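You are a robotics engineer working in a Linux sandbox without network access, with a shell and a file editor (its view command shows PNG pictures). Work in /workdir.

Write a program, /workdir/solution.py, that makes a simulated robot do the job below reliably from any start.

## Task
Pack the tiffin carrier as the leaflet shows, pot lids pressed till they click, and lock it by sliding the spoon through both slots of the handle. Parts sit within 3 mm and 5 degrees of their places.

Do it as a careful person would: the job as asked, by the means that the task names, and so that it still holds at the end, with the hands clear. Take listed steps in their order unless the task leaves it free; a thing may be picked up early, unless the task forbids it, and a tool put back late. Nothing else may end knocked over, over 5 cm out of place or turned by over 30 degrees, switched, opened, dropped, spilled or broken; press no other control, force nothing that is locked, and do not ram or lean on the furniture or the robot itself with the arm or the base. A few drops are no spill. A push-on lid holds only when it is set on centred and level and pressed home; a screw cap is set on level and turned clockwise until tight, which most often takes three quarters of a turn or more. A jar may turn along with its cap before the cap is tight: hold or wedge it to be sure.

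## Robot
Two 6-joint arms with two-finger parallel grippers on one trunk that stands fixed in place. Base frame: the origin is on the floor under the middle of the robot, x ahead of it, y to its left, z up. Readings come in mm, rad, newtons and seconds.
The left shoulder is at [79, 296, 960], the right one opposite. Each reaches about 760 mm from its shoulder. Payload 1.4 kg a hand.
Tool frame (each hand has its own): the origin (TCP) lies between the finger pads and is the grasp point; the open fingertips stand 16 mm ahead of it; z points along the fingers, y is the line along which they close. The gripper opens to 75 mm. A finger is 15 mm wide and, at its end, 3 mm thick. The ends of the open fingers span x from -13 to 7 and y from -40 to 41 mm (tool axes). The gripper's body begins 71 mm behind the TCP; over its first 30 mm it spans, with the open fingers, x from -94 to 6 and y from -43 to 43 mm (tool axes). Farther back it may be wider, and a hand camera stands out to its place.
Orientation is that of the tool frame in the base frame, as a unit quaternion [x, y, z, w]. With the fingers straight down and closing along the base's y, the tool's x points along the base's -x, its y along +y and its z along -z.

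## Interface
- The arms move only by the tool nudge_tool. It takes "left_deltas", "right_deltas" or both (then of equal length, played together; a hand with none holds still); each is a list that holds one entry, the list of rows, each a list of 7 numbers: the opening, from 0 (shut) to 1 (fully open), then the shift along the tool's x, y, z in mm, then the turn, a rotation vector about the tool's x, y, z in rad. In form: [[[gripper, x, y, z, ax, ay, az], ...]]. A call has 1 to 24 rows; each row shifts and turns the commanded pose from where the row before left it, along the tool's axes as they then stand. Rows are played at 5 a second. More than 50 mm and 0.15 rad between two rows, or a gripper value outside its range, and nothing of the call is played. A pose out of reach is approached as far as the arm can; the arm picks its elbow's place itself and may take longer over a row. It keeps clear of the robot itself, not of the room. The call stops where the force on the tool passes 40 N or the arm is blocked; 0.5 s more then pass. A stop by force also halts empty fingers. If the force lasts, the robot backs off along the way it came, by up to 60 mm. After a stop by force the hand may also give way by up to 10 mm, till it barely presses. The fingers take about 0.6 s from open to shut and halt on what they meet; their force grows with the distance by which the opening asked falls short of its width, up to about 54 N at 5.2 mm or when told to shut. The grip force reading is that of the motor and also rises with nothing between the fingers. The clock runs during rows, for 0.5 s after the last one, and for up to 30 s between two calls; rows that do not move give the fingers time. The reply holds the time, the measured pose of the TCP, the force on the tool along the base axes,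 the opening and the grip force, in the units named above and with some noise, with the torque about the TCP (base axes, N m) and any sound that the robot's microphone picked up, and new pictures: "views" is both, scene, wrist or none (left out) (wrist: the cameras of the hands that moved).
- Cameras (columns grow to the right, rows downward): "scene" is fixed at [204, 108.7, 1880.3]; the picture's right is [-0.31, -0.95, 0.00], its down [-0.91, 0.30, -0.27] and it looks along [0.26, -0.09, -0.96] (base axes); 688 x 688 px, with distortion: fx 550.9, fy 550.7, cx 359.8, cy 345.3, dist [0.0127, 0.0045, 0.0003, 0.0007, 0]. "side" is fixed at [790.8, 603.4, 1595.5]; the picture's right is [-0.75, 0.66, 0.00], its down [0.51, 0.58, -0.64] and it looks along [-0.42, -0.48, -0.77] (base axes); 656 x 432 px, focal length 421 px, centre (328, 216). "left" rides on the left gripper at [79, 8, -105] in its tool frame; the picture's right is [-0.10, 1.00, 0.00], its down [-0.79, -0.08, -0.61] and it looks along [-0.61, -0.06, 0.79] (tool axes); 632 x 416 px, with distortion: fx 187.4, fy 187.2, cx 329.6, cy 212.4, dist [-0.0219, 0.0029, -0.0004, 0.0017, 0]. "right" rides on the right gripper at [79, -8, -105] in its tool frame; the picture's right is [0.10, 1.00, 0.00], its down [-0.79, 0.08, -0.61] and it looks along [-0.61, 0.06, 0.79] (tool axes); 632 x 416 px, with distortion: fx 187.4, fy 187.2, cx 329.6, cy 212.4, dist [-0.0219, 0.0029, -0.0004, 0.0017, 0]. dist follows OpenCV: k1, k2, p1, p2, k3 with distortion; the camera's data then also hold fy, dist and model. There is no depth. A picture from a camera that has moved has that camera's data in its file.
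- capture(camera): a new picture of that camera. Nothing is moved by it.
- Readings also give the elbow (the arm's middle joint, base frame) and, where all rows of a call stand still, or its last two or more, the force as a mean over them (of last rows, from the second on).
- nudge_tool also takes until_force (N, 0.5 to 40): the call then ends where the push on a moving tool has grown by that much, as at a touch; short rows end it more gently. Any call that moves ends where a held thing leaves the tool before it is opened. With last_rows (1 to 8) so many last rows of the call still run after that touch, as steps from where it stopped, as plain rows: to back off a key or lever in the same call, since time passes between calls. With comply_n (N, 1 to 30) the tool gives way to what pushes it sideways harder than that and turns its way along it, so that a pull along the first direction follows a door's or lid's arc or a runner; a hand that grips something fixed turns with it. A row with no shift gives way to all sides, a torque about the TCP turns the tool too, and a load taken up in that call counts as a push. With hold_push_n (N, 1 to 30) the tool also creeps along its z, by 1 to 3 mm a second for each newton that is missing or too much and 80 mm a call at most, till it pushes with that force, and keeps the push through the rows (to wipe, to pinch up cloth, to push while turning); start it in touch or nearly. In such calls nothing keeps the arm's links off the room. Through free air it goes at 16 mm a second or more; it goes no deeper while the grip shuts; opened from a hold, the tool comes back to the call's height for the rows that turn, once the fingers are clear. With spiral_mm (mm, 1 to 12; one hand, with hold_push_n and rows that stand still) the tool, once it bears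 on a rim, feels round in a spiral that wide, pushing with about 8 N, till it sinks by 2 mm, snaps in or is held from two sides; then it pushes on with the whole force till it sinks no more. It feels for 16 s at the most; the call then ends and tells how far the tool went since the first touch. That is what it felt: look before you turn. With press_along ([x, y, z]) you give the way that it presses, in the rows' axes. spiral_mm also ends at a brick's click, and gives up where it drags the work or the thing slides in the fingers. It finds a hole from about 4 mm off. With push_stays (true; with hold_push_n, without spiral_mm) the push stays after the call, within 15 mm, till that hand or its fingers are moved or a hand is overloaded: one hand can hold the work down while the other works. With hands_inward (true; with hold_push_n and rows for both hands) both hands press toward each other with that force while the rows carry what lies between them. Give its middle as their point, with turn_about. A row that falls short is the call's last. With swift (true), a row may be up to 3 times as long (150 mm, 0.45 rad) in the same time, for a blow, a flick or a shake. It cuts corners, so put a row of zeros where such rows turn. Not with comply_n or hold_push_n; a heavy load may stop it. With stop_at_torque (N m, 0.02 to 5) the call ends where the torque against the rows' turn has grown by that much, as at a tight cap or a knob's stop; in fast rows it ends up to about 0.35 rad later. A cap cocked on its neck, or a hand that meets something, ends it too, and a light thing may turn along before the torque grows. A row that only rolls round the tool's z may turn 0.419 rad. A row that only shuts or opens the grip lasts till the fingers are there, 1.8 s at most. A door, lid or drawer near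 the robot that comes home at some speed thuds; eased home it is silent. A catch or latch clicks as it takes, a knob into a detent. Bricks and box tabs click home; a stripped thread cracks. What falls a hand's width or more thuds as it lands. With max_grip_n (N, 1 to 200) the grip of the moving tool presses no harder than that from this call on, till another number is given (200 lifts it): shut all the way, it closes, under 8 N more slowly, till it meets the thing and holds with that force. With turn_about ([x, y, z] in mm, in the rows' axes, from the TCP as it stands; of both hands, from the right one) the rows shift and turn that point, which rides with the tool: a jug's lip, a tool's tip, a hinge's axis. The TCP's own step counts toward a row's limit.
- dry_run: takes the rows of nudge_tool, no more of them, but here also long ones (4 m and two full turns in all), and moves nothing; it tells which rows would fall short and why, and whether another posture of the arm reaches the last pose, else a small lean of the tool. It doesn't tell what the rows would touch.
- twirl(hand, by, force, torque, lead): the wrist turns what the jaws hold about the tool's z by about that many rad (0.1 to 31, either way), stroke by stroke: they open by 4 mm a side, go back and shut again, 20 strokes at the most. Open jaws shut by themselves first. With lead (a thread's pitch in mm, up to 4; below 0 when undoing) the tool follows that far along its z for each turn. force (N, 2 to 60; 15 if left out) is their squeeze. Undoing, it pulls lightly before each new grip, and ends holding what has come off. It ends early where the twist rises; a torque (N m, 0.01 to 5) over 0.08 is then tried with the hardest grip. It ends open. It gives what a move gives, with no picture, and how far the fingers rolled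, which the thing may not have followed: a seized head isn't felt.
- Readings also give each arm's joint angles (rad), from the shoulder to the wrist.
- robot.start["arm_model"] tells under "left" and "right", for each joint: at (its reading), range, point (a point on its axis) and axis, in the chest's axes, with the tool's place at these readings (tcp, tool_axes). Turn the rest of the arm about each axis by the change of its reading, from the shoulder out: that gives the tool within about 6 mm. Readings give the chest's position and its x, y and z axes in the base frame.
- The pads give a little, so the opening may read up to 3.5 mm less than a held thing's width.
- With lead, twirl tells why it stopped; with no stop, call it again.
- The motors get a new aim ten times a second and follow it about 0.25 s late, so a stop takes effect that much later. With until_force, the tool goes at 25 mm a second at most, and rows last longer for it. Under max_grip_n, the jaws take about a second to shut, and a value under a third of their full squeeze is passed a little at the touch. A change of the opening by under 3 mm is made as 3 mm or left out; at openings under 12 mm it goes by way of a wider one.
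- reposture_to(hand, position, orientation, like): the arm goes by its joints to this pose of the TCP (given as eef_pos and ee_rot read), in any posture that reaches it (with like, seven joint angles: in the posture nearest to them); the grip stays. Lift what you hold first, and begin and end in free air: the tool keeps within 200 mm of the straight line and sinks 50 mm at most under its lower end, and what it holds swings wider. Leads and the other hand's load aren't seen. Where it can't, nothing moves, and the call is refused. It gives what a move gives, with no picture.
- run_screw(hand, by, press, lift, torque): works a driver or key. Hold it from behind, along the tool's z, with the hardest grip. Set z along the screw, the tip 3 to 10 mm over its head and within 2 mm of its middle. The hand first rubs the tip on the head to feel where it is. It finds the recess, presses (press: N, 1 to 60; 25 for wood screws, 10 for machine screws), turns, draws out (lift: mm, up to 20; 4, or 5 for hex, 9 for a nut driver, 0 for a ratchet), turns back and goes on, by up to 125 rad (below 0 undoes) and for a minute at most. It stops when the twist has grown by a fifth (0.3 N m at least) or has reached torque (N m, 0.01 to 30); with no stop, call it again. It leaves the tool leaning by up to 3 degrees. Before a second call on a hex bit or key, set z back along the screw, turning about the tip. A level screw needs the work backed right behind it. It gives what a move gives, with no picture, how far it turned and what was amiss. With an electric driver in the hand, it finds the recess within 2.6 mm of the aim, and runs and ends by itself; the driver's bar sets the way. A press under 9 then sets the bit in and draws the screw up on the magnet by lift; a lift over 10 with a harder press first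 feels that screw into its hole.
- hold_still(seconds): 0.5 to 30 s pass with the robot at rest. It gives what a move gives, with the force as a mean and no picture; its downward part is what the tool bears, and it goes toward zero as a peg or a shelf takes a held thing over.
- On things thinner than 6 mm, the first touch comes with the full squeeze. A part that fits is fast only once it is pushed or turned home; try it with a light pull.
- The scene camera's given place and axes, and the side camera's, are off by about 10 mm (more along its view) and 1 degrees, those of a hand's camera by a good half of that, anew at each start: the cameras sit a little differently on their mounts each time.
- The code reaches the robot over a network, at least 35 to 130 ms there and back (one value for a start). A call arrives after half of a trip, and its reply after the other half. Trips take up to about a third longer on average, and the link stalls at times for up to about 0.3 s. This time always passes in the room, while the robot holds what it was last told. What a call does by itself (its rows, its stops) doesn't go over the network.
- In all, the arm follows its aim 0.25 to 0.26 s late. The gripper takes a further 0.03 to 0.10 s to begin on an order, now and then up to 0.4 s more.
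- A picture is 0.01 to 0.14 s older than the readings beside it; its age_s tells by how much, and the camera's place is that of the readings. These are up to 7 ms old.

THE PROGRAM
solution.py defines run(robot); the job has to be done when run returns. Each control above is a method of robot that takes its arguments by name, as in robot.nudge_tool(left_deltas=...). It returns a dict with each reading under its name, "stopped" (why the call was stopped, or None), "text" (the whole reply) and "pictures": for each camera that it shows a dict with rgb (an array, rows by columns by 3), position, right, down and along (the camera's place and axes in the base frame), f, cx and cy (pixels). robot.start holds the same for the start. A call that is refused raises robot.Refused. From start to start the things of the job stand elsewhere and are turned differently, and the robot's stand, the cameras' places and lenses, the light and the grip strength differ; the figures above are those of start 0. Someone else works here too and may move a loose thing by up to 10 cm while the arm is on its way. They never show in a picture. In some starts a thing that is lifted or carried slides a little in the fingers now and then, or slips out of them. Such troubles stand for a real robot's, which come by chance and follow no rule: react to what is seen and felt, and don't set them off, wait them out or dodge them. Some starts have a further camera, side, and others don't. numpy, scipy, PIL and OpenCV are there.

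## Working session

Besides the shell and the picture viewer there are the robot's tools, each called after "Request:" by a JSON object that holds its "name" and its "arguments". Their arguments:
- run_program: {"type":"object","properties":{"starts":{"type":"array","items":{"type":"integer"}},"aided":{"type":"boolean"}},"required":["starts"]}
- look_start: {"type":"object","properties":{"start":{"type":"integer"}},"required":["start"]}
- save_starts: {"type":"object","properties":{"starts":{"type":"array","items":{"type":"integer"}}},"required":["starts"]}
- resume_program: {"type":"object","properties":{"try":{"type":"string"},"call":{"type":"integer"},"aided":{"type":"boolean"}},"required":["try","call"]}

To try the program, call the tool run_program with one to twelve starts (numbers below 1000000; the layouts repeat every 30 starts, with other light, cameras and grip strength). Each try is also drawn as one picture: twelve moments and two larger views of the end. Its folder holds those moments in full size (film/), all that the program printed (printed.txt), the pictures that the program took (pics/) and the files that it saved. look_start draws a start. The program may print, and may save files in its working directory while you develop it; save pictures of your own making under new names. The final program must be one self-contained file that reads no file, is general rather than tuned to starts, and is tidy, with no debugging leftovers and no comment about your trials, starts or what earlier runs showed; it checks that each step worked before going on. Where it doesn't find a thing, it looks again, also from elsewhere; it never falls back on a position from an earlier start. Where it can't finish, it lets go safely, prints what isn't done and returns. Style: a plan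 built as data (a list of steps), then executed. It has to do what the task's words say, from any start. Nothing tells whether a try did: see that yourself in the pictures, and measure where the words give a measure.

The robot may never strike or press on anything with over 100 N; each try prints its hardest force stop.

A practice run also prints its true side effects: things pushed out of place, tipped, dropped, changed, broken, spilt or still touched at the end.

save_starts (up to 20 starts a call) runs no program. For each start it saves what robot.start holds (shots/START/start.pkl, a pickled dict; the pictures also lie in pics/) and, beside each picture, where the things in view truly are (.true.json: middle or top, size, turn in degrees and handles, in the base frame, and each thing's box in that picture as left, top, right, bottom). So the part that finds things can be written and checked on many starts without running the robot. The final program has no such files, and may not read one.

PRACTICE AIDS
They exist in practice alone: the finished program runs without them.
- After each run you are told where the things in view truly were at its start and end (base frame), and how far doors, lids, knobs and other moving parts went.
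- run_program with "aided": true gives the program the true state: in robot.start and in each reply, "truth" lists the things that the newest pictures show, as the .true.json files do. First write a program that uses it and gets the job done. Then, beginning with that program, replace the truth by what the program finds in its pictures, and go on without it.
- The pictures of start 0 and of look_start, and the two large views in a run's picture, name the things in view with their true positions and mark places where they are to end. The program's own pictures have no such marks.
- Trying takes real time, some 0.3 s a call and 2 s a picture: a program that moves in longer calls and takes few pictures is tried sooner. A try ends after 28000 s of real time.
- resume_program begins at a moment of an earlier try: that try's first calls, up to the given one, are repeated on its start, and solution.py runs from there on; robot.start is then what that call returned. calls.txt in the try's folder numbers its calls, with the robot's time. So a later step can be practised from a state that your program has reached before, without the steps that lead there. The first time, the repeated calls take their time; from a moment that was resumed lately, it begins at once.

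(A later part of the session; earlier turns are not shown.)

```bash
cd /workdir && export OMP_NUM_THREADS=1; grep -n "^STEP" runs/024_start9/log.txt | cut -c1-40 | sed -n 10,16p; python3 lg.py 024_start9 12 12 | cut -c1-170 | tail -16;  python3 lg.py 024_start3 12 12 | cut -c1-170 | tail -16; grep -v REHE /tmp/a.txt | tail -n +68 | grep -E "START|orange|white|roll|frame"
```

```text
599:STEP 9 green tin call 388 real 1250 
642:STEP 10 divider call 418 real 1332 c
681:STEP 11 orange laddoo call 444 real 
720:STEP 12 orange laddoo call 469 real 
760:STEP 13 white laddoo call 493 real 1
807:STEP 14 white laddoo call 523 real 1
846:STEP 15 yellow tin call 547 real 166
c482 r4 [531.4 -7.1 909.4] lag [3.0 3.9 -0.3] 0.2 F [-3 -2 -2] g37.7 T[537 -13 903 y-14 t1]
LOOK 124 c483 r h[-0.2 0.2 -0.8] fg0.52  | frame 688 s0.33 d[1.3 -1.5 -0.1 0.1 0 0.4] | orange laddoo 96 s0.54 d[0 0.1 -0.3 0 0 0]
c484 r1 [533.6 -7.9 906.5] lag [2.0 2.8 1.9] 0.5 F [3 3 0] g37.7 T[540 -14 899 y-14 t1]
c485 r1 [533.5 -7.8 908.4] lag [1.6 2.3 1.4] 0.3 F [-1 0 -0] g37.7 T[539 -14 901 y-14 t1]
c486 r3 [531.3 -8.7 878.3] lag [3.0 2.1 1.5] 0.5 F [2 2 -0] g37.1 T[537 -14 871 y-13 t0]
c487 r1 [531.4 -9.2 878.8] lag [3.6 2.4 1.2] 0.4 F [-1 -1 -1] g37.1 T[537 -15 872 y-14 t1]
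c488 r1 [531.9 -8.8 878.4] lag [3.8 2.1 1.3] 0.3 F [-5 -4 -0] g37.1 T[538 -15 872 y-14 t1]
LOOK 125 c489 r h[0.1 0.4 -0.5] fg0.54  | orange laddoo 45 s0.55 d[0 0 0.1 0 0 0]
c490 r1 [532.2 -9.5 867.2] lag [3.5 1.6 1.3] 0.5 F [-2 -2 -0] g37.1 T[538 -15 861 y-13 t1]
c491 r1 [533.0 -10.6 868.6] lag [2.7 2.7 -0.1] 1.0 F [2 2 1] g42.2
c492 r3 [534.3 -5.3 897.1] lag [3.6 2.4 2.1] 0.4 F [-4 -4 -1] g42.2
LOOK 126 c493 r h[-0.8 -0.6 0] fg0.57  | frame 605 s0.34 d[-4.7 0.4 -0.1 0 0.1 1.9]
LOOK 127 c493 r h[-0.1 -0.2 0.4] fg0.57
MISFIT orange laddoo [0.9 0] [-0.1 0.9 0 -0.2 0.2 20]
FRAME [553.2 19.6 758.6 0.4 0.7 -29.4] | orange laddoo [1.6 35.7 57.5 -0.6 0.9 68.6] T[573 44 835 y40 t1] | orange laddoo [-1.3 -35.1 58.7 -1.1 0.6 18.7] T[534 -23 837 y-
TRUE orange laddoo [1.2 -42.0 -5.0] yaw -71 tilt 39 basetilt 1 est [-0.1 0.9 0 -0.2 0.2 20] goal [0 -35.0 3.4]
LOOK 161 c900 r h[-0.1 -0.5 -0.7] fg0.55  | frame 820 s0.42 d[0.5 -1.5 -0.1 0 0.1 -0.3] | orange laddoo 93 s0.61 d[-0.4 0.2 0 0 0 0]
c901 r3 [545.8 -2.8 879.6] lag [0.5 -1.2 -0.2] 0.6 F [1 2 1] g36.4 T[530 -14 872 y-70 t5]
c902 r1 [545.4 -3.3 877.1] lag [0.1 -1.5 1.5] 0.4 F [-2 -1 -0] g36.4 T[529 -14 870 y-70 t5]
c903 r1 [545.1 -3.5 877.5] lag [-0.1 -1.7 2.0] 0.4 F [2 3 0] g36.4 T[529 -14 869 y-70 t5]
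LOOK 162 c904 r h[0.6 0.7 0.1] fg0.53  | frame 625 s0.37 d[1.1 -0.5 -0.1 0 0 -0.3] | orange laddoo 42 s0.63 d[0 0 0.2 0 0 0]
c905 r1 [546.4 -1.8 870.5] lag [-0.8 -3.6 -1.6] 0.7 F [1 3 1] g36.2 T[530 -12 863 y-70 t6]
c906 r1 [545.8 -2.8 868.3] lag [-0.8 -3.9 -1.9] 0.5 F [-1 1 2] g36.2 T[529 -13 862 y-70 t5]
c907 r1 [545.7 -2.5 866.9] lag [-0.9 -4.8 -1.4] 0.7 F [-0 2 2] g36.2 T[529 -13 860 y-70 t5]
c908 r1 [545.6 -4.4 865.7] lag [-0.8 -3.8 0] 0.6 F [3 6 2] g36.2 T[529 -15 858 y-70 t5]
c909 r1 [545.8 -4.2 865.9] lag [-1.0 -4.0 -0.2] 0.5 F [-1 2 0] g40.6
c910 r3 [544.7 -3.3 893.6] lag [1.6 -2.4 1.8] 1.1 F [-2 -2 -0] g41.1
LOOK 163 c911 r h[0.2 0 -0.7] fg0.57  | frame 764 s0.41 d[0.2 -4.4 -0.1 0.1 0 -0.7]
LOOK 164 c911 r h[0 -0.1 0] fg0.57
MISFIT orange laddoo [3.0 0] [-0.2 -2.7 -1.3 -0.1 0.1 -9.9]
FRAME [558.7 23.9 759.0 0.1 -0.1 -11.6] | orange laddoo [1.7 35.5 61.6 3.5 -3.5 79.6] T[545 47 841 y38 t5] | orange laddoo [0.6 -35.5 56.1 4.4 -0.1 -10.6] T[527 -18 836 y
TRUE orange laddoo [-2.1 -35.4 -9.0] yaw 33 tilt 5 basetilt 5 est [-0.2 -2.7 -1.3 -0.1 0.1 -9.9] goal [0 -35.0 3.4]
START 13 [582 -93]
   frame r c2 d0 h-0 p40 r-0 r33 c11 > h-18 p40 r-0 r47 c25.0 [25] [25]
   orange  r c17 d24 h-10 p40 r-5 r70 c6 > h62 p40 r-5 r41 c3.4 [4, 25, 25] [17, 16, 12]
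   orange  r c21 d29 h0 p45 r-5 r46 c6 > h-38 p45 r-5 r32 c3.5 [16, 8, 25] [19, 5]
   white l r c16 d24 h-20 p35 r-0 r48 c6 > h-18 p35 r-0 r23 c4.2 [4, 19] [11, 18]
   white l r c16 d20 h-20 p35 r-0 r16 c6 > h-18 p35 r-0 r46 c2.9 [19, 25, 25] [23, 12]
   roll r c10 d8 h-89 p40 r10 r42 c5 > h72 p40 r10 r26 c4.2 [17, 25] [25, 23, 17]
   roll r c8 d8 h-90 p30 r-10 r45 c5 > h72 p30 r-10 r34 c4.4 [6, 16] [25, 24]
   roll r c9 d8 h-89 p40 r-10 r28 c5 > h72 p40 r-10 r30 c4.2 [25, 19] [25, 17]
START 0 [523 108]
   frame l c1 d0 h1 p30 r0 r31 c11 > h-17 p30 r0 r34 c25.0 [25] [21]
   orange  r c17 d24 h10 p40 r-5 r71 c6 > h63 p40 r-5 r19 c3.5 [7, 15, 25] [25, 25, 12]
   orange  r c27 d29 h0 p50 r-5 r63 c6 > h-17 p50 r-5 r18 c1.3 [20, 14, 25] [17, 6]
   white l r c20 d20 h-30 p45 r5 r55 c6 > h-7 p45 r5 r19 c1.6 [6, 25] [25, 25, 22, 4]
   white l r c18 d29 h-10 p35 r5 r74 c6 > h-7 p35 r5 r17 c5.4 [0, 11] [25, 12]
   roll r c12 d8 h91 p40 r10 r19 c5 > h73 p40 r10 r15 c4.2 [25] [16, 17]
   roll r c9 d8 h91 p40 r-10 r15 c5 > h73 p40 r-10 r26 c4.2 [8, 20] [8, 18]
   roll r c11 d8 h90 p40 r-10 r13 c5 > h73 p40 r-10 r17 c4.2 [18, 14] [25, 16]
```

```bash
cd /workdir; ls; wc -l src/*.py; cat src/s1*.py
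```

```text
a1.py
a2.py
build.sh
cal.json
cal.pkl
cal.py
cal2.py
cal3.py
calshapes.py
cams.pkl
cmp.py
core.py
crop.py
dev.py
e.py
e1.py
e2.py
e3.py
e4.py
e5.py
e6.py
e7.py
ed.py
explib.py
extra.py
fit0.py
fs.py
fs2.py
fs3.py
g1.pkl
g1.py
geo.py
hooks.py
kin.py
lad.py
lad2.py
lad3.py
lad_looks.pkl
lad_prof.pkl
lagstat.py
lg.py
m1.py
m2.py
m3.py
mk.py
mont.py
off.py
ov.py
ov2.py
params.json
pics
reg.pkl
runs
sc.py
sc2.py
sc3.py
sc4.py
shots
sl.py
solution.py
src
src_old1
src_old2
src_old3
src_old4
src_old5
start0
sv.py
sv2.py
t.py
t1.py
t2.py
t3.py
t4.py
thr.py
tilt.py
tp.py
tr.py
ts.py
tsv.py
tw.py
v
why.py
x_dry.py
x_k.py
  282 src/s1_geometry.py
  224 src/s2_parts.py
  130 src/s3_pictures.py
   88 src/s4_arms.py
  253 src/s5_belief.py
   75 src/s6_search.py
  296 src/s7_world.py
  121 src/s8_planning.py
  467 src/s9_job.py
 1936 total
"""Packs the tiffin carrier as its leaflet shows and locks it with the spoon.

Every part is known by its shape. The program finds the parts in its pictures, keeps one estimate of
where they, the hands and the cameras truly are, and works through PLAN step by step. Lengths are in mm.
"""
from collections import defaultdict
from dataclasses import dataclass, replace
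from functools import cached_property, lru_cache, partial
from itertools import permutations, product

import cv2
import numpy as np
from scipy.sparse.csgraph import dijkstra
from scipy.spatial.transform import Rotation

# ---------------------------------------------------------------- geometry

X, Y, Z = np.eye(3)
STILL = np.eye(4)[None]


def pose(place=(0, 0, 0), axes=np.eye(3)):
    """A pose as a 4 x 4 matrix, or a stack of them for a stack of places."""
    result = np.zeros(np.shape(place)[:-1] + (4, 4))
    result[..., :3, :3], result[..., :3, 3], result[..., 3, 3] = axes, place, 1
    return result


def shift(x=0.0, y=0.0, z=0.0):
    return pose((x, y, z))


def turn(axis, degrees):
    return from_vector(np.r_[0, 0, 0, axis * np.radians(degrees)])


def from_vector(six):
    """The pose of a shift and a rotation vector."""
    axes = Rotation.from_rotvec(six[..., 3:].reshape(-1, 3)).as_matrix()
    return pose(six[..., :3], axes.reshape(six.shape[:-1] + (3, 3)))


def to_vector(frame):
    return np.r_[frame[:3, 3], Rotation.from_matrix(frame[:3, :3]).as_rotvec()]


def inverse(frame):
    return np.linalg.inv(frame)


def carry(frame, points):
    """Points given in a frame (or in each of a stack of frames), expressed in its parent."""
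    points = np.asarray(points, float)
    origin = frame[..., None, :3, 3] if points.ndim > 1 else frame[..., :3, 3]
    return points @ np.swapaxes(frame[..., :3, :3], -1, -2) + origin


def moved(frame, offset):
    """The frame, shifted along its parent's axes."""
    return pose(offset) @ frame


def unit(vectors):
    vectors = np.asarray(vectors, float)
    return vectors / np.maximum(np.linalg.norm(vectors, axis=-1, keepdims=True), 1e-12)


def dot(a, b):
    return (a * b).sum(-1)


def yaw_of(frame):
    return np.degrees(np.arctan2(frame[1, 0] - frame[0, 1], frame[0, 0] + frame[1, 1]))


def tilt_of(frame):
    return np.degrees(np.arccos(np.clip(frame[2, 2], -1, 1)))


def apart(a, b):
    """The distance and the angle in degrees between two poses."""
    six = to_vector(inverse(a) @ b)
    return np.linalg.norm(six[:3]), np.degrees(np.linalg.norm(six[3:]))


def between(a, b, step, degrees):
    """Even steps on the straight way from pose a (left out) to pose b."""
    distance, angle = apart(a, b)
    count = int(max(1, np.ceil(distance / step), np.ceil(angle / degrees)))
    return a @ from_vector(np.outer(np.arange(1, count + 1) / count, to_vector(inverse(a) @ b)))


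def headings(step, span=360):
    """Turns about z, a step apart, that cover a span of degrees."""
    return np.array([turn(Z, angle) for angle in np.arange(-span / 2, span / 2, step)])


def evenly(weights, count):
    """So many indices, spread in proportion to the weights."""
    return np.searchsorted(np.cumsum(weights), (np.arange(count) + 0.5) / count * weights.sum())


def adjoint(frame):
    """Maps a small motion in the frame's own axes to a twist about the world's origin."""
    result = np.zeros((6, 6))
    result[:3, :3] = result[3:, 3:] = frame[:3, :3]
    result[:3, 3:] = np.cross(frame[:3, 3], frame[:3, :3].T).T
    return result


def pointing(heading, pitch, roll=0.0):
    """A tool that points down, leaned forward by pitch and sideways by roll, then turned to a heading."""
    return turn(Z, heading) @ turn(X, roll) @ turn(Y, 180 - pitch)


# ---------------------------------------------------------------- shapes

@dataclass
class Solid:
    """A box (half sizes) or a tube along z (inner radius, outer radius, half height), padded all round."""
    frame: np.ndarray
    is_tube: bool
    size: np.ndarray
    padding: float = 0.0

    def placed(self, frame):
        return Solid(frame @ self.frame, self.is_tube, self.size, self.padding)

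    def half_extent(self):
        return (self.size[[1, 1, 2]] if self.is_tube else self.size) + self.padding

    @cached_property
    def bounds(self):
        """The middle and the half sizes of an upright box around the solid."""
        return self.frame[:3, 3], np.abs(self.frame[:3, :3]) @ self.half_extent()

    def distance(self, points):
        """How far points lie outside of the solid (negative inside)."""
        local = (points - self.frame[:3, 3]) @ self.frame[:3, :3]
        if self.is_tube:
            inner, outer, half = self.size
            radius = np.hypot(local[:, 0], local[:, 1])
            across = np.maximum(radius - outer, inner - radius) if inner else radius - outer
            beyond = np.c_[across, np.abs(local[:, 2]) - half]
        else:
            beyond = np.abs(local) - self.size
        return np.linalg.norm(np.maximum(beyond, 0), axis=1) + np.minimum(beyond.max(1), 0) - self.padding

    def hides(self, eye, points):
        """Which points lie behind the solid, seen from the eye."""
        start = (eye - self.frame[:3, 3]) @ self.frame[:3, :3]
        way = (points - eye) @ self.frame[:3, :3] + 1e-9
        half = np.maximum(self.size + 0.68 * self.padding - 0.25, 0.05)
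        ends = (np.stack([-half, half])[:, None] - start) / way
        enter, leave = np.maximum(ends.min(0), 0), np.minimum(ends.max(0), 1)
        if not self.is_tube:
            return enter.max(1) < leave.min(1)

        def crossings(radius):
            a, b = dot(way[:, :2], way[:, :2]), way[:, :2] @ start[:2]
            root = np.sqrt(np.maximum(b * b - a * (start[:2] @ start[:2] - radius ** 2), 0))
            return (-b - root) / a, (-b + root) / a

        first, last = crossings(half[1])
        enter, leave = np.maximum(enter[:, 2], first), np.minimum(leave[:, 2], last)
        first, last = crossings(self.size[0] + 0.25 if self.size[0] else 0)
        return (enter < leave) & ~((enter >= first) & (leave <= last))

    def balls(self):
        """Points with radii that stand for the solid when it is carried past other things."""
        def spread(half):
            return np.linspace(-half, half, int(np.ceil(half / 5)) + 1)

        if self.is_tube:
            radius, angles = self.size[1], np.linspace(0, 2 * np.pi, int(self.size[1] * 0.6) + 2)[1:]
            points = [(radius * np.cos(a), radius * np.sin(a), z) for a in angles for z in spread(self.size[2])]
        else:
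            points = list(product(*map(spread, self.size)))
        return np.c_[carry(self.frame, points), np.full(len(points), self.padding)]


def hidden_by(solids, eye, points):
    """Which of the points lie behind one of the solids."""
    hidden = np.zeros(len(points), bool)
    length = np.linalg.norm(points - eye, axis=1)
    sight = (points - eye) / length[:, None]
    for solid in solids:
        way, reach = solid.frame[:3, 3] - eye, np.linalg.norm(solid.half_extent())
        along = sight @ way
        near = np.flatnonzero((way @ way - along ** 2 < reach ** 2) & (along < length + reach) & ~hidden)
        if len(near):
            hidden[near] = solid.hides(eye, points[near])
    return hidden


class Shape:
    """The edges and colours by which a thing shows in pictures, and the solids that it fills.

    No other thing on the table can come within `radius` of its origin. `rests` are the poses in which it
    is sought there, `turns` leave it as it is, and `shown` tells which of its six motions can be seen.
    `slack` tells how readily it shifts between the fingers. Its first `plain` points are a rim that others have too.
    """

    SPACING = 2.5

    def __init__(self, radius=0.0, rests=STILL, turns=STILL, shown=(1, 1, 1, 1, 1, 1), slack=1.0):
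        self.radius, self.rests, self.turns, self.shown, self.slack = radius, rests, turns, np.array(shown), slack
        self.points = np.zeros((0, 3))
        self.spans = np.zeros((0, 3))
        self.rods = []
        self.globes = []
        self.solids = []
        self.plain, self.colour = 0, None
        self.spots = self.around = np.zeros((0, 3))

    def path(self, corners, closed=False, spacing=SPACING):
        corners = np.asarray(corners, float)
        if closed:
            corners = np.r_[corners, corners[:1]]
        for a, b in zip(corners[:-1], corners[1:]):
            count = max(1, round(np.linalg.norm(b - a) / spacing))
            self.points = np.r_[self.points, a + np.outer((np.arange(count) + 0.5) / count, b - a)]
            self.spans = np.r_[self.spans, np.tile((b - a) / count, (count, 1))]

    def circle(self, frame, radius, stretch=1.0):
        count = max(16, round(2 * np.pi * radius / self.SPACING))
        angle = (np.arange(count) + 0.5) * 2 * np.pi / count
        cos, sin, scale = np.cos(angle), np.sin(angle), [radius * stretch, radius, 0]
        self.points = np.r_[self.points, carry(frame, np.c_[cos, sin, cos] * scale)]
        self.spans = np.r_[self.spans, np.c_[-sin, cos, cos] * scale * 2 * np.pi / count @ frame[:3, :3].T]

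    def rectangle(self, frame, half_x, half_y, spacing=SPACING):
        corners = np.array([[-1, -1, 0], [1, -1, 0], [1, 1, 0], [-1, 1, 0]]) * [half_x, half_y, 0]
        self.path(carry(frame, corners), closed=True, spacing=spacing)

    def rod(self, a, b, radius):
        self.rods.append((np.array(a, float), np.array(b, float), radius))

    def box(self, low, high, frame=np.eye(4)):
        low, high = np.array(low, float), np.array(high, float)
        self.solids.append(Solid(frame @ pose((low + high) / 2), False, np.abs(high - low) / 2))

    def tube(self, inner, outer, low, high, frame=np.eye(4), padding=0.0):
        size = np.array([inner, outer, (high - low) / 2])
        self.solids.append(Solid(frame @ shift(z=(low + high) / 2), True, size, padding))

    def paint(self, colour, spots, around=()):
        """The thing has this colour at the spots, and what lies around it has not."""
        self.colour, self.spots, self.around = colour, np.array(spots, float), np.array(around, float).reshape(-1, 3)

    def outline(self, eye):
        """Edge points and the stretch of edge that each stands for, as seen from a place."""
        points, spans = [self.points], [self.spans]
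        for a, b, radius in self.rods:
            axis = unit(b - a)
            out = eye - a - axis * ((eye - a) @ axis)
            if np.linalg.norm(out) < 1.05 * radius:
                continue
            cos = radius / np.linalg.norm(out)
            count = max(1, round(np.linalg.norm(b - a) / self.SPACING))
            middle = a + np.outer((np.arange(count) + 0.5) / count, b - a)
            for sin in np.sqrt(1 - cos ** 2) * np.array([-1, 1]):
                points.append(middle + radius * (cos * unit(out) + sin * np.cross(axis, unit(out))))
                spans.append(np.tile((b - a) / count, (count, 1)))
        for centre, radius in self.globes:
            out = unit(eye - centre)
            cos = min(0.9, radius / np.linalg.norm(eye - centre))
            sin = np.sqrt(1 - cos ** 2)
            u = unit(np.cross(out, [0.31, 0.83, 0.02]))
            v = np.cross(out, u)
            angle = np.arange(48)[:, None] * np.pi / 24
            rim = centre + radius * (cos * out + sin * (np.cos(angle) * u + np.sin(angle) * v))
            points.append(rim[rim[:, 2] > 0])
            spans.append(radius * sin * np.pi / 24 * (np.cos(angle) * v - np.sin(angle) * u)[rim[:, 2] > 0])
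        return np.concatenate(points), np.concatenate(spans)


def ring(radius, z, count=12):
    angle = (np.arange(count) + 0.5) * 2 * np.pi / count
    return np.c_[radius * np.cos(angle), radius * np.sin(angle), np.full(count, z)]
```

```bash
cd /workdir; cat src/s2*.py
```

```text
# ---------------------------------------------------------------- the parts
# Each part's origin is the middle of its underside; y runs from strap to strap.

HALF_TURNS, ANY_TURN = headings(180), headings(10)
ROUND = dict(turns=ANY_TURN, shown=(1, 1, 1, 1, 1, 0))
ALONG_Y = turn(X, -90)
TIN_RADIUS, TIN_BORE, TIN_HEIGHT, TIN_FLOOR, TIN_PITCH = 66.0, 62.9, 56.0, 3.4, 50.0
FRAME_FLOOR, STRAP_INSIDE, STRAP_OUTSIDE, STRAP_TOP = 3.7, 67.8, 70.6, 210.7
TIN_BAND = ring(TIN_RADIUS, 23, 24)
SEATS = [turn(Z, angle) @ shift(34.0, 0, TIN_FLOOR) for angle in (0, 120, 240)]


def frame_shape():
    shape = Shape(60, headings(4, 180), HALF_TURNS)
    shape.circle(shift(z=6.5), 65.2)
    shape.circle(shift(z=6.5), 62.7)
    shape.tube(0, TIN_BORE, 0, FRAME_FLOOR)
    shape.tube(TIN_BORE, 65.2, 0, 6.5)
    for side in HALF_TURNS:
        for y in STRAP_INSIDE, STRAP_OUTSIDE:
            half = np.array([[13, y, 10], [13, y, 199], [8, y, STRAP_TOP]])
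            shape.path(carry(side, np.r_[half, half[::-1] * [-1, 1, 1]]))
            shape.rectangle(side @ shift(0, y, 183.1) @ ALONG_Y, 7, 3.3)
        shape.box((-13, STRAP_INSIDE, 0), (13, STRAP_OUTSIDE, 200), side)
        shape.box((-9, STRAP_INSIDE, 200), (9, STRAP_OUTSIDE, STRAP_TOP), side)
    shape.paint("steel", np.r_[ring(8, FRAME_FLOOR), ring(52, FRAME_FLOOR)], ring(76, 4))
    return shape


def tin_shape(colour):
    shape = Shape(60, headings(6, 180), STILL if colour == "red" else HALF_TURNS, slack=0.5)
    for radius, z in (TIN_RADIUS, TIN_HEIGHT), (TIN_BORE, TIN_HEIGHT), (TIN_RADIUS, 34.3), (TIN_RADIUS, 12.3):
        shape.circle(shift(z=z), radius)
    shape.plain = len(shape.points)
    shape.rod((0, 0, 12), (0, 0, 54), TIN_RADIUS)
    shape.tube(TIN_BORE, TIN_RADIUS, 6, TIN_HEIGHT)
    shape.tube(0, 61, 0, TIN_FLOOR)
    shape.tube(58, 62, TIN_FLOOR, 7)
    for side in HALF_TURNS:
        for x, y, z in (17.4, 75.8, 50), (15, 73.3, 50), (17.4, 75.8, 40.2):
            shape.path(carry(side, [(-x, 65, z), (-x, y, z), (x, y, z), (x, 65, z)]), spacing=1.8)
        shape.box((-17.5, 73.2, 40), (17.5, 76, 50), side)
        shape.box((-17.5, 65, 40), (-15, 76, 50), side)
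        shape.box((15, 65, 40), (17.5, 76, 50), side)
    if colour == "red":
        for seat in SEATS:
            shape.circle(seat @ shift(z=4.4), 22.2)
    if colour == "yellow":
        for x in -51, -17, 17, 51:
            shape.box((x - 1.2, -28, TIN_FLOOR), (x + 1.2, 28, 10))
    shape.paint("steel", ring(64.5, TIN_HEIGHT), ring(73, TIN_HEIGHT))
    return shape


def pot_shape():
    shape = Shape(18, slack=0.2, **ROUND)
    shape.circle(shift(z=35), 19.7)
    shape.circle(shift(z=35), 18)
    shape.rod((0, 0, 3), (0, 0, 34), 19.8)
    shape.tube(18.2, 20, 0, 35)
    shape.tube(0, 18.2, 0, 29.4)
    shape.paint("chutney", ring(9, 29.5), ring(27, 29.5))
    return shape


def pot_lid_shape():
    shape = Shape(20, slack=0.15, **ROUND)
    shape.circle(shift(z=11.5), 22.4)
    shape.circle(shift(z=0.1), 22.7)
    shape.tube(0, 22.7, 0, 11)
    shape.paint("blue", ring(15, 11), ring(30, 8))
    return shape


def divider_shape():
    shape = Shape(30, headings(5, 90), headings(90), slack=0.2)
    for angle in 45, -45:
        blade = turn(Z, angle)
        shape.rectangle(blade @ shift(z=36), 59.5, 1.2)
        shape.box((-60, -1.3, 0), (60, 1.3, 36), blade)
        for x in -59.5, 59.5:
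            shape.path(carry(blade, [(x, 0, 1), (x, 0, 35)]))
    return shape


def laddoo_shape(colour):
    shape = Shape(16, turns=ANY_TURN, shown=(1, 1, 1, 0, 0, 0), slack=0.3)
    shape.globes.append((17.1 * Z, 18.75))
    shape.tube(0, 0.3, 17.3, 17.3, padding=18.3)
    shape.paint(colour, ring(10, 32.5), ring(26, 17.1))
    return shape


def roll_shape():
    shape = Shape(9, headings(10, 180), HALF_TURNS, shown=(1, 1, 1, 1, 0, 1), slack=0.15)
    shape.rod((0, -32, 10.3), (0, 32, 10.3), 10.35)
    for y in -35.1, 35.1:
        shape.circle(shift(0, y, 10.3) @ ALONG_Y, 9.9)
    shape.tube(0, 9.3, -34.5, 34.5, shift(z=10.3) @ ALONG_Y, padding=1)
    shape.paint("white", [(0, y, 20.8) for y in range(-28, 29, 7)], ring(1, 10.3) * [19, 50, 1])
    return shape


def lid_shape():
    shape = Shape(50, np.r_[STILL, headings(30) @ shift(z=21) @ turn(X, 21)], **ROUND)
    shape.circle(shift(z=8.3), TIN_RADIUS)
    shape.plain = len(shape.points)
    shape.circle(shift(z=24), 14.2)
    shape.tube(0, TIN_RADIUS, 5.5, 8)
    shape.tube(0, 61, 0, 5.5)
    shape.tube(0, 30, 8, 12.5)
    shape.tube(0, 14.2, 8, 24)
    shape.paint("steel", ring(45, 8), ring(76, 8))
    return shape


def handle_shape():
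    shape = Shape(15, headings(6, 180), HALF_TURNS)
    shape.rod((0, -37, 70.3), (0, 37, 70.3), 8.85)
    shape.tube(0, 8.5, -38, 38, shift(z=70.3) @ ALONG_Y)
    for side in HALF_TURNS:
        shape.circle(side @ shift(0, 38, 70.3) @ ALONG_Y, 8.85)
        shape.rectangle(side @ shift(0, 69.3, 42.8), 17.3, 5.6)
        shape.rectangle(side @ shift(0, 74.8, 13.7) @ ALONG_Y, 8.1, 4.2)
        for x, y in product((-17.3, 17.3), (63.7, 74.9)):
            shape.path(carry(side, [(x, y, 1), (x, y, 42)]))
        shape.box((-17.3, 63.7, 0), (17.3, 74.9, 42.8), side)
        shape.box((-2.5, 38, 68), (2.5, 66, 73), side)
        shape.box((-2.5, 64, 43), (2.5, 71, 70), side)
    shape.paint("black", [(0, y, 78.8) for y in range(-32, 33, 8)], ring(1, 70.3) * [19, 58, 1])
    return shape


def spoon_shape():
    """Its origin lies under the middle of the shank, with the bowl toward -y."""
    shape = Shape(10, headings(3) @ shift(z=15.7))
    half = np.array([[5, -61, 2.5], [5, 101.5, 2.5], [0.5, 113.5, 2.5]])
    shape.path(np.r_[half, half[::-1] * [-1, 1, 1]])
    shape.circle(shift(0, -88.2, 4), 25.5, stretch=17 / 25.5)
    shape.box((-5.1, -64, 0), (5.1, 104, 2.5))
    shape.box((-2, 104, 0), (2, 113, 2.5))
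    for y in -80, -96:
        shape.tube(0, 16, -4, 3.5, shift(y=y))
    shape.paint("steel", [(0, y, 3.6) for y in range(-100, 100, 8)], ring(1, 2.5) * [25, 130, 1])
    return shape


def leaflet_shape():
    shape = Shape(0, headings(2, 60))
    sheet = shift(z=5) @ turn(Y, -60) @ shift(150.5)
    shape.rectangle(sheet, 150.5, 210.5, spacing=7)
    shape.box((-150.5, -210.5, -3), (150.5, 210.5, 0), sheet)
    shape.paint("white", carry(sheet, list(product((-147, -140), range(-200, 201, 50), [0]))))
    return shape


# ---------------------------------------------------------------- the gripper, in its tool frame

# Cuts through a finger: z, x of its back edge, its thickness. Its front edge is straight.
FINGER = np.array([[16, -3, 2.8], [14, -5, 3.1], [8, -11.7, 4.2], [0, -19.8, 5.5], [-10, -28.1, 7.2],
                   [-22, -38, 12], [-34, -51, 17], [-44, -68, 21], [-52, -94, 24.1], [-63, -94, 24.1]])
FINGER_FRONT = 7.0
PALM = np.array(list(product((-94, 8), (-46, 46), (-62, -88))), float)
MOTOR = np.array(list(product((-70, -15), (-29, 29), (-88, -130))), float)
CAMERA_BALLS = np.array([(x, 0, -120, 7) for x in range(-10, 81, 10)] + [(90, 0, -113, 27)], float)
EXTREMITIES = np.r_[CAMERA_BALLS[-1:], [(-84, -35, -75, 14), (-84, 35, -75, 14), (0, 0, 0, 25)]]


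def finger_cuts(gap):
    """The corners of the cuts through both fingers, as (finger, cut, corner, xyz)."""
    cuts = np.array([list(product((back, FINGER_FRONT), (gap / 2, gap / 2 + thickness), [z]))
                     for z, back, thickness in FINGER])
    return np.array([cuts, cuts * [1, -1, 1]])


@lru_cache
def gripper_balls(gap):
    """Points with radii that cover the fingers, the palm, the motor and the camera."""
    balls = []
    for z in np.r_[16:-28:-4, -28:-64:-7]:
        back, thickness = (np.interp(-z, -FINGER[:, 0], FINGER[:, column]) for column in (1, 2))
        x = FINGER_FRONT - 0.35 * thickness
        while True:
            radius = np.interp(x, (back, FINGER_FRONT), (min(thickness, 8), thickness)) / 2
            balls += [(max(x, back + 0.7 * radius), side * (gap / 2 + radius), z, radius) for side in (-1, 1)]
            if x < back + 0.7 * radius:
                break
            x -= radius + 2
    width = max(46, gap / 2 + 24)
    balls += list(product(np.linspace(-83, -3, 7), np.linspace(11 - width, width - 11, 6), [-75], [14]))
    balls += list(product((-91, 5), (3 - width, width - 3), (-64, -75, -85), [6]))
    balls += [(-84, 0, -96, 16)] + [(-44, 0, z, 30) for z in range(-100, -201, -20)]
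    return np.r_[np.array(balls, float), CAMERA_BALLS]


def gripper_shape(gap, side):
    """The edges of the fingers that their own camera sees. The two grippers mirror each other."""
    shape = Shape()
    front = np.c_[np.full(8, 6.9), FINGER[1:9, 2] + 0.15, FINGER[1:9, 0]]
    back = np.c_[FINGER[1:6, 1], (10.4 - FINGER[1:6, 0]) / 22.5, FINGER[1:6, 0]]
    edges = [(sign, edge) for sign in (1, -1) for edge in [front] + [back] * (gap > 40)]
    edges.append((1, np.array([[7.5, 5, -60.9], [7.5, 20, -60.9]])))
    if gap > 60:
        edges += [(1, np.array([[3, 24.15, -61.1], [-14, 24.15, -61.1]])),
                  (-1, np.array([[7.8, -8, -62.9], [7.8, -33, -62.9]])),
                  (-1, np.array([[4.6, -35.1, -64], [4.6, -35.1, -69]]))]
    for sign, edge in edges:
        shape.path((edge + [0, gap / 2, 0]) * [1, -sign * side, 1], spacing=2)
    return shape


def pinch(depth, pitch):
    """The tool's pose when its pads reach that deep below a level edge along x, centred on the origin."""
    cos, sin = np.cos(np.radians(pitch)), np.sin(np.radians(pitch))
    front = FINGER[0, 0] - (depth + min(sin, 0) * 10) / cos
    span = (26.8 - 0.92 * front) / (cos + 0.92 * sin)
    return pointing(0, pitch) @ shift(span / 2 * cos - FINGER_FRONT, 0, -front - span / 2 * sin)


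def nip(x, z, pitch):
    """The tool's pose when the spot (x, z) of its pads lies beside the origin."""
    return pointing(0, pitch) @ shift(-x, 0, -z)
```

```bash
cd /workdir; cat src/s5*.py
```

```text
# ---------------------------------------------------------------- where things truly are

def doubt(across, up, tilt, yaw):
    """Standard deviations of a pose, from mm and degrees."""
    return np.r_[across, across, up, np.radians([tilt, tilt, yaw])]


class Belief:
    """The joint uncertainty of all estimated poses (a Kalman filter's covariance)."""

    def __init__(self):
        self.covariance = np.zeros((0, 0))
        self.nodes = []

    def enter(self, node, sizes):
        start = len(self.covariance)
        self.covariance = np.pad(self.covariance, (0, len(sizes)))
        self.nodes.append(node)
        node.slot = slice(start, start + len(sizes))
        self.loosen(node, np.diag(sizes))

    def loosen(self, node, motions, keep=1.0):
        """Keeps that share of a node's error and adds a fresh one, made of the motions in a matrix's columns."""
        self.covariance[node.slot] *= keep
        self.covariance[:, node.slot] *= keep
        self.covariance[node.slot, node.slot] += motions @ motions.T

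    def correct(self, change):
        for node in self.nodes:
            node.correct(change[node.slot])

    def jacobian(self, node):
        """How a node twists in the world with each of the estimated numbers."""
        result = np.zeros((6, len(self.covariance)))
        while node is not None:
            result[:, node.slot] = node.twists()
            node = node.parent
        return result


class Node:
    """A frame whose pose in its parent is estimated."""

    def __init__(self, belief, parent, local, sizes):
        self.parent, self.local = parent, local
        belief.enter(self, sizes)

    @property
    def pose(self):
        return self.local if self.parent is None else self.parent.pose @ self.local

    def twists(self):
        return adjoint(self.pose)

    def correct(self, change):
        self.local = self.local @ from_vector(change)

    def rides_on(self, other):
        return self is other or (self.parent is not None and self.parent.rides_on(other))


class Flange(Node):
    """Where an arm's tool stands, going by its reading and by the errors learned of that arm."""

    def __init__(self, belief, linkage, reading):
        self.linkage, self.errors = linkage, np.zeros(len(linkage.ERROR_SIZES))
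        super().__init__(belief, None, reading, linkage.ERROR_SIZES)
        self.read(reading)

    def read(self, reading):
        self.reading, self.modes = reading, self.linkage.error_modes(reading)
        self.correct(0)

    def offset(self, modes):
        centre = pose(self.linkage.wrist)
        return centre @ from_vector(modes @ self.errors) @ inverse(centre)

    def correct(self, change):
        self.errors = self.errors + change
        self.local = self.reading @ self.offset(self.modes)

    def twists(self):
        return adjoint(self.reading @ pose(self.linkage.wrist)) @ self.modes

    def reading_for(self, target):
        """The reading at which the tool truly stands at the target."""
        reading = target @ inverse(self.offset(self.modes))
        for _ in range(2):
            reading = target @ inverse(self.offset(self.linkage.error_modes(reading)))
        return reading


class Body(Node):
    """A node with a shape. After a look, `seen` is the length of its edges in view, `support` how well they fit."""

    def __init__(self, belief, name, shape, parent=None):
        super().__init__(belief, parent, np.eye(4), np.zeros(6))
        self.shape, self.seen, self.support, self.colour = shape, 0.0, 0.0, None
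        self.belief, self.name = belief, name

    def loosen(self, sizes, keep=1.0):
        self.belief.loosen(self, np.diag(sizes * self.shape.shown), keep)

    def may_have_moved(self, factor):
        """Allows for what can happen to the body between two looks, times a factor."""
        if self.parent is None:
            self.loosen(min(factor, max(3, self.shape.radius / 5)) * doubt(1.5, 0.1, 0.1, 1.5))
        elif isinstance(self.parent, Body):
            self.loosen(factor * doubt(0.3, 0.1, 0.1, 0.2))
        elif self.shape.globes:
            self.belief.loosen(self, factor * self.shape.slack * adjoint(inverse(self.local))[:, :3] * [0.7, 0.2, 0.7])
        else:
            in_the_jaws = adjoint(inverse(self.local)) * np.r_[1, 0.4, 1, np.radians([1, 2, 1])]
            self.belief.loosen(self, factor * self.shape.slack * self.shape.shown[:, None] * in_the_jaws)

    def settle(self, parent, frame, sizes):
        """Takes the body to be at that pose in the world, and to ride on the parent from now on."""
        self.parent, self.local = parent, frame if parent is None else inverse(parent.pose) @ frame
        self.loosen(sizes, keep=0)

    def shows_well(self):
        return self.seen > 40 and self.support > 0.28 and (self.colour is None or self.colour > 0.35)

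    def is_missing(self):
        """Whether the last picture had a good view of a loose body's place and showed nothing of it there."""
        in_view = self.parent is None and self.shape.radius > 0 and self.seen > max(110, 4 * self.shape.radius)
        return in_view and self.support < 0.15 and (self.colour is None or self.colour < 0.3)

    def solids(self):
        frame = self.pose
        return [solid.placed(frame) for solid in self.shape.solids]


class Sighting:
    """Brings the belief into line with the edges in one picture."""

    EDGE_WEIGHT = 0.35
    LEAST_SUPPORT = 0.22

    def __init__(self, belief, picture, camera, bodies, fingers=None):
        self.belief, self.picture, self.camera = belief, picture, camera
        self.bodies, self.fingers = bodies + [fingers] * (fingers is not None), fingers
        self.change = np.zeros(len(belief.covariance))
        self.random = np.random.default_rng(0)
        self.edges = {}

    def apply(self, change):
        self.belief.correct(change)
        self.change += change
        self.picture.pose = self.camera.pose

    def pick_edges(self):
        """Keeps, of each body, the edge points that the camera can see."""
        self.picture.pose = self.camera.pose
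        eye = self.picture.pose[:3, 3]
        solids = [solid for body in self.bodies for solid in body.solids()]
        outlines = [body.shape.outline(carry(inverse(body.pose), eye)) for body in self.bodies]
        owner = np.concatenate([np.full(len(points), k) for k, (points, _) in enumerate(outlines)])
        points = np.concatenate([carry(body.pose, points) for body, (points, _) in zip(self.bodies, outlines)])
        shown = self.picture.shows(points) | np.array([body is self.fingers for body in self.bodies])[owner]
        shown[shown] = ~hidden_by(solids, eye, points[shown])
        self.edges = {body: (points[shown[owner == k]], spans[shown[owner == k]])
                      for k, (body, (points, spans)) in enumerate(zip(self.bodies, outlines))
                      if shown[owner == k].sum() >= 6}
        return solids

    def linearise(self, body):
        """Pixels, normals and weights of a body's edge points, their flow, and the twist that drives it."""
        points, spans = self.edges[body]
        frame = body.pose
        points = carry(frame, points)
        flow = self.picture.flow(points)
        tangents = np.einsum("nij,nj->ni", flow[..., :3], spans @ frame[:3, :3].T)
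        weights = np.minimum(np.linalg.norm(tangents, axis=1) / 3, 1)
        twist = self.belief.jacobian(body) - self.belief.jacobian(self.camera)
        return self.picture.project(points), unit(tangents[:, ::-1] * [1, -1]), weights, flow, twist

    def search(self, bodies, covariance):
        """Tries many poses of the bodies within their doubt and moves to the best. Returns the doubt left."""
        parts = [self.linearise(body) for body in bodies if body in self.edges]
        if not parts:
            return covariance
        pixels, normals, weights = (np.concatenate([part[k] for part in parts]) for k in range(3))
        slopes = np.concatenate([flow @ twist for *_, flow, twist in parts])
        chosen = evenly(weights, 300)
        pixels, normals, slopes = pixels[chosen], normals[chosen], slopes[chosen]
        flat = slopes.reshape(2 * len(chosen), -1)
        values, vectors = np.linalg.eigh(covariance)
        root = vectors * np.sqrt(np.maximum(values, 0))
        _, sizes, ways = np.linalg.svd(flat @ root, full_matrices=False)
        modes, sizes = root @ ways[:6].T, sizes[:6] / np.sqrt(len(chosen)) + 1e-6
        if sizes[0] < 0.7:
            return covariance
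        moves, best, width = (flat @ modes).T, np.zeros((1, 6)), np.full(6, 1.4)
        for sigma in [s for s in (8, 4, 2) if s < sizes[0]] + [1, 1]:
            tries = best[self.random.integers(len(best), size=1500)] + self.random.normal(size=(1500, 6)) * width
            tries[:len(best)], tries[-1] = best, 0
            scores = self.picture.edge_score(pixels + (tries @ moves).reshape(len(tries), -1, 2), normals, sigma)
            merit = scores.mean(1) - dot(tries, tries) * 0.15 / (weights.sum() + 10)
            best, width = tries[np.argsort(-merit)[:20]], np.minimum(0.7, 0.5 * sigma / sizes)
        self.apply(modes @ best[0])
        return covariance - (modes * (sizes ** 2 / (sizes ** 2 + 0.1))) @ modes.T

    def refine(self, bodies, sigmas):
        """Draws the bodies' edges to the nearest ones in the picture. Returns the covariance after that."""
        prior = posterior = self.belief.covariance
        bodies = [body for body in bodies if body in self.edges]
        for sigma in sigmas if bodies else ():
            information, pull = np.zeros_like(prior), np.zeros(len(prior))
            for body in bodies:
                pixels, normals, weights, flow, twist = self.linearise(body)
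                offsets, clear = self.picture.edges_across(pixels, normals, int(2.5 * sigma + 1))
                near = clear * np.exp(-0.5 * (offsets / sigma) ** 2)
                total = near.sum(1)
                trust = weights * np.minimum(total, 1) * total / (total + 0.15)
                body.seen, body.support = 3 * weights.sum(), trust.sum() / weights.sum()
                slopes = np.einsum("ni,nij->nj", normals, flow)
                trusted = slopes.T * trust * self.EDGE_WEIGHT
                information += twist.T @ (trusted @ slopes) @ twist
                pull += twist.T @ (trusted @ (dot(near, offsets) / np.maximum(total, 1e-9)))
            posterior = np.linalg.solve(np.eye(len(prior)) + prior @ information, prior)
            self.apply(posterior @ (pull + information @ self.change) - self.change)
        return (posterior + posterior.T) / 2

    def judge_colours(self, solids):
        for body in self.bodies:
            spots = carry(body.pose, body.shape.spots)
            spots = spots[self.picture.shows(spots) & ~hidden_by(solids, self.picture.pose[:3, 3], spots)]
            enough = len(spots) >= 3 and body.shape.colour != "steel"
            body.colour = self.picture.likeness(body.shape.colour, self.picture.project(spots)).mean() if enough else None

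    def run(self, groups):
        """Each group of bodies is first searched for as one. Bodies that don't fit are left as they were."""
        for body in self.bodies:
            body.seen = body.support = 0.0
        left = self.belief.covariance
        self.pick_edges()
        for group in groups:
            left = self.search(group, left)
        self.pick_edges()
        for body in sorted(self.edges, key=lambda body: -len(self.edges[body][0])):
            left = self.search([body], left)
        self.refine(self.bodies, (1.3, 1.0))
        solids = self.pick_edges()
        self.refine(self.bodies, (0.9, 0.7, 0.7))
        self.judge_colours(solids)
        fitting = [body for body in self.edges if body.support > self.LEAST_SUPPORT]
        if fitting:
            self.belief.covariance = self.refine(fitting, (0.7, 0.7, 0.7))
        else:
            self.apply(-self.change.copy())
```

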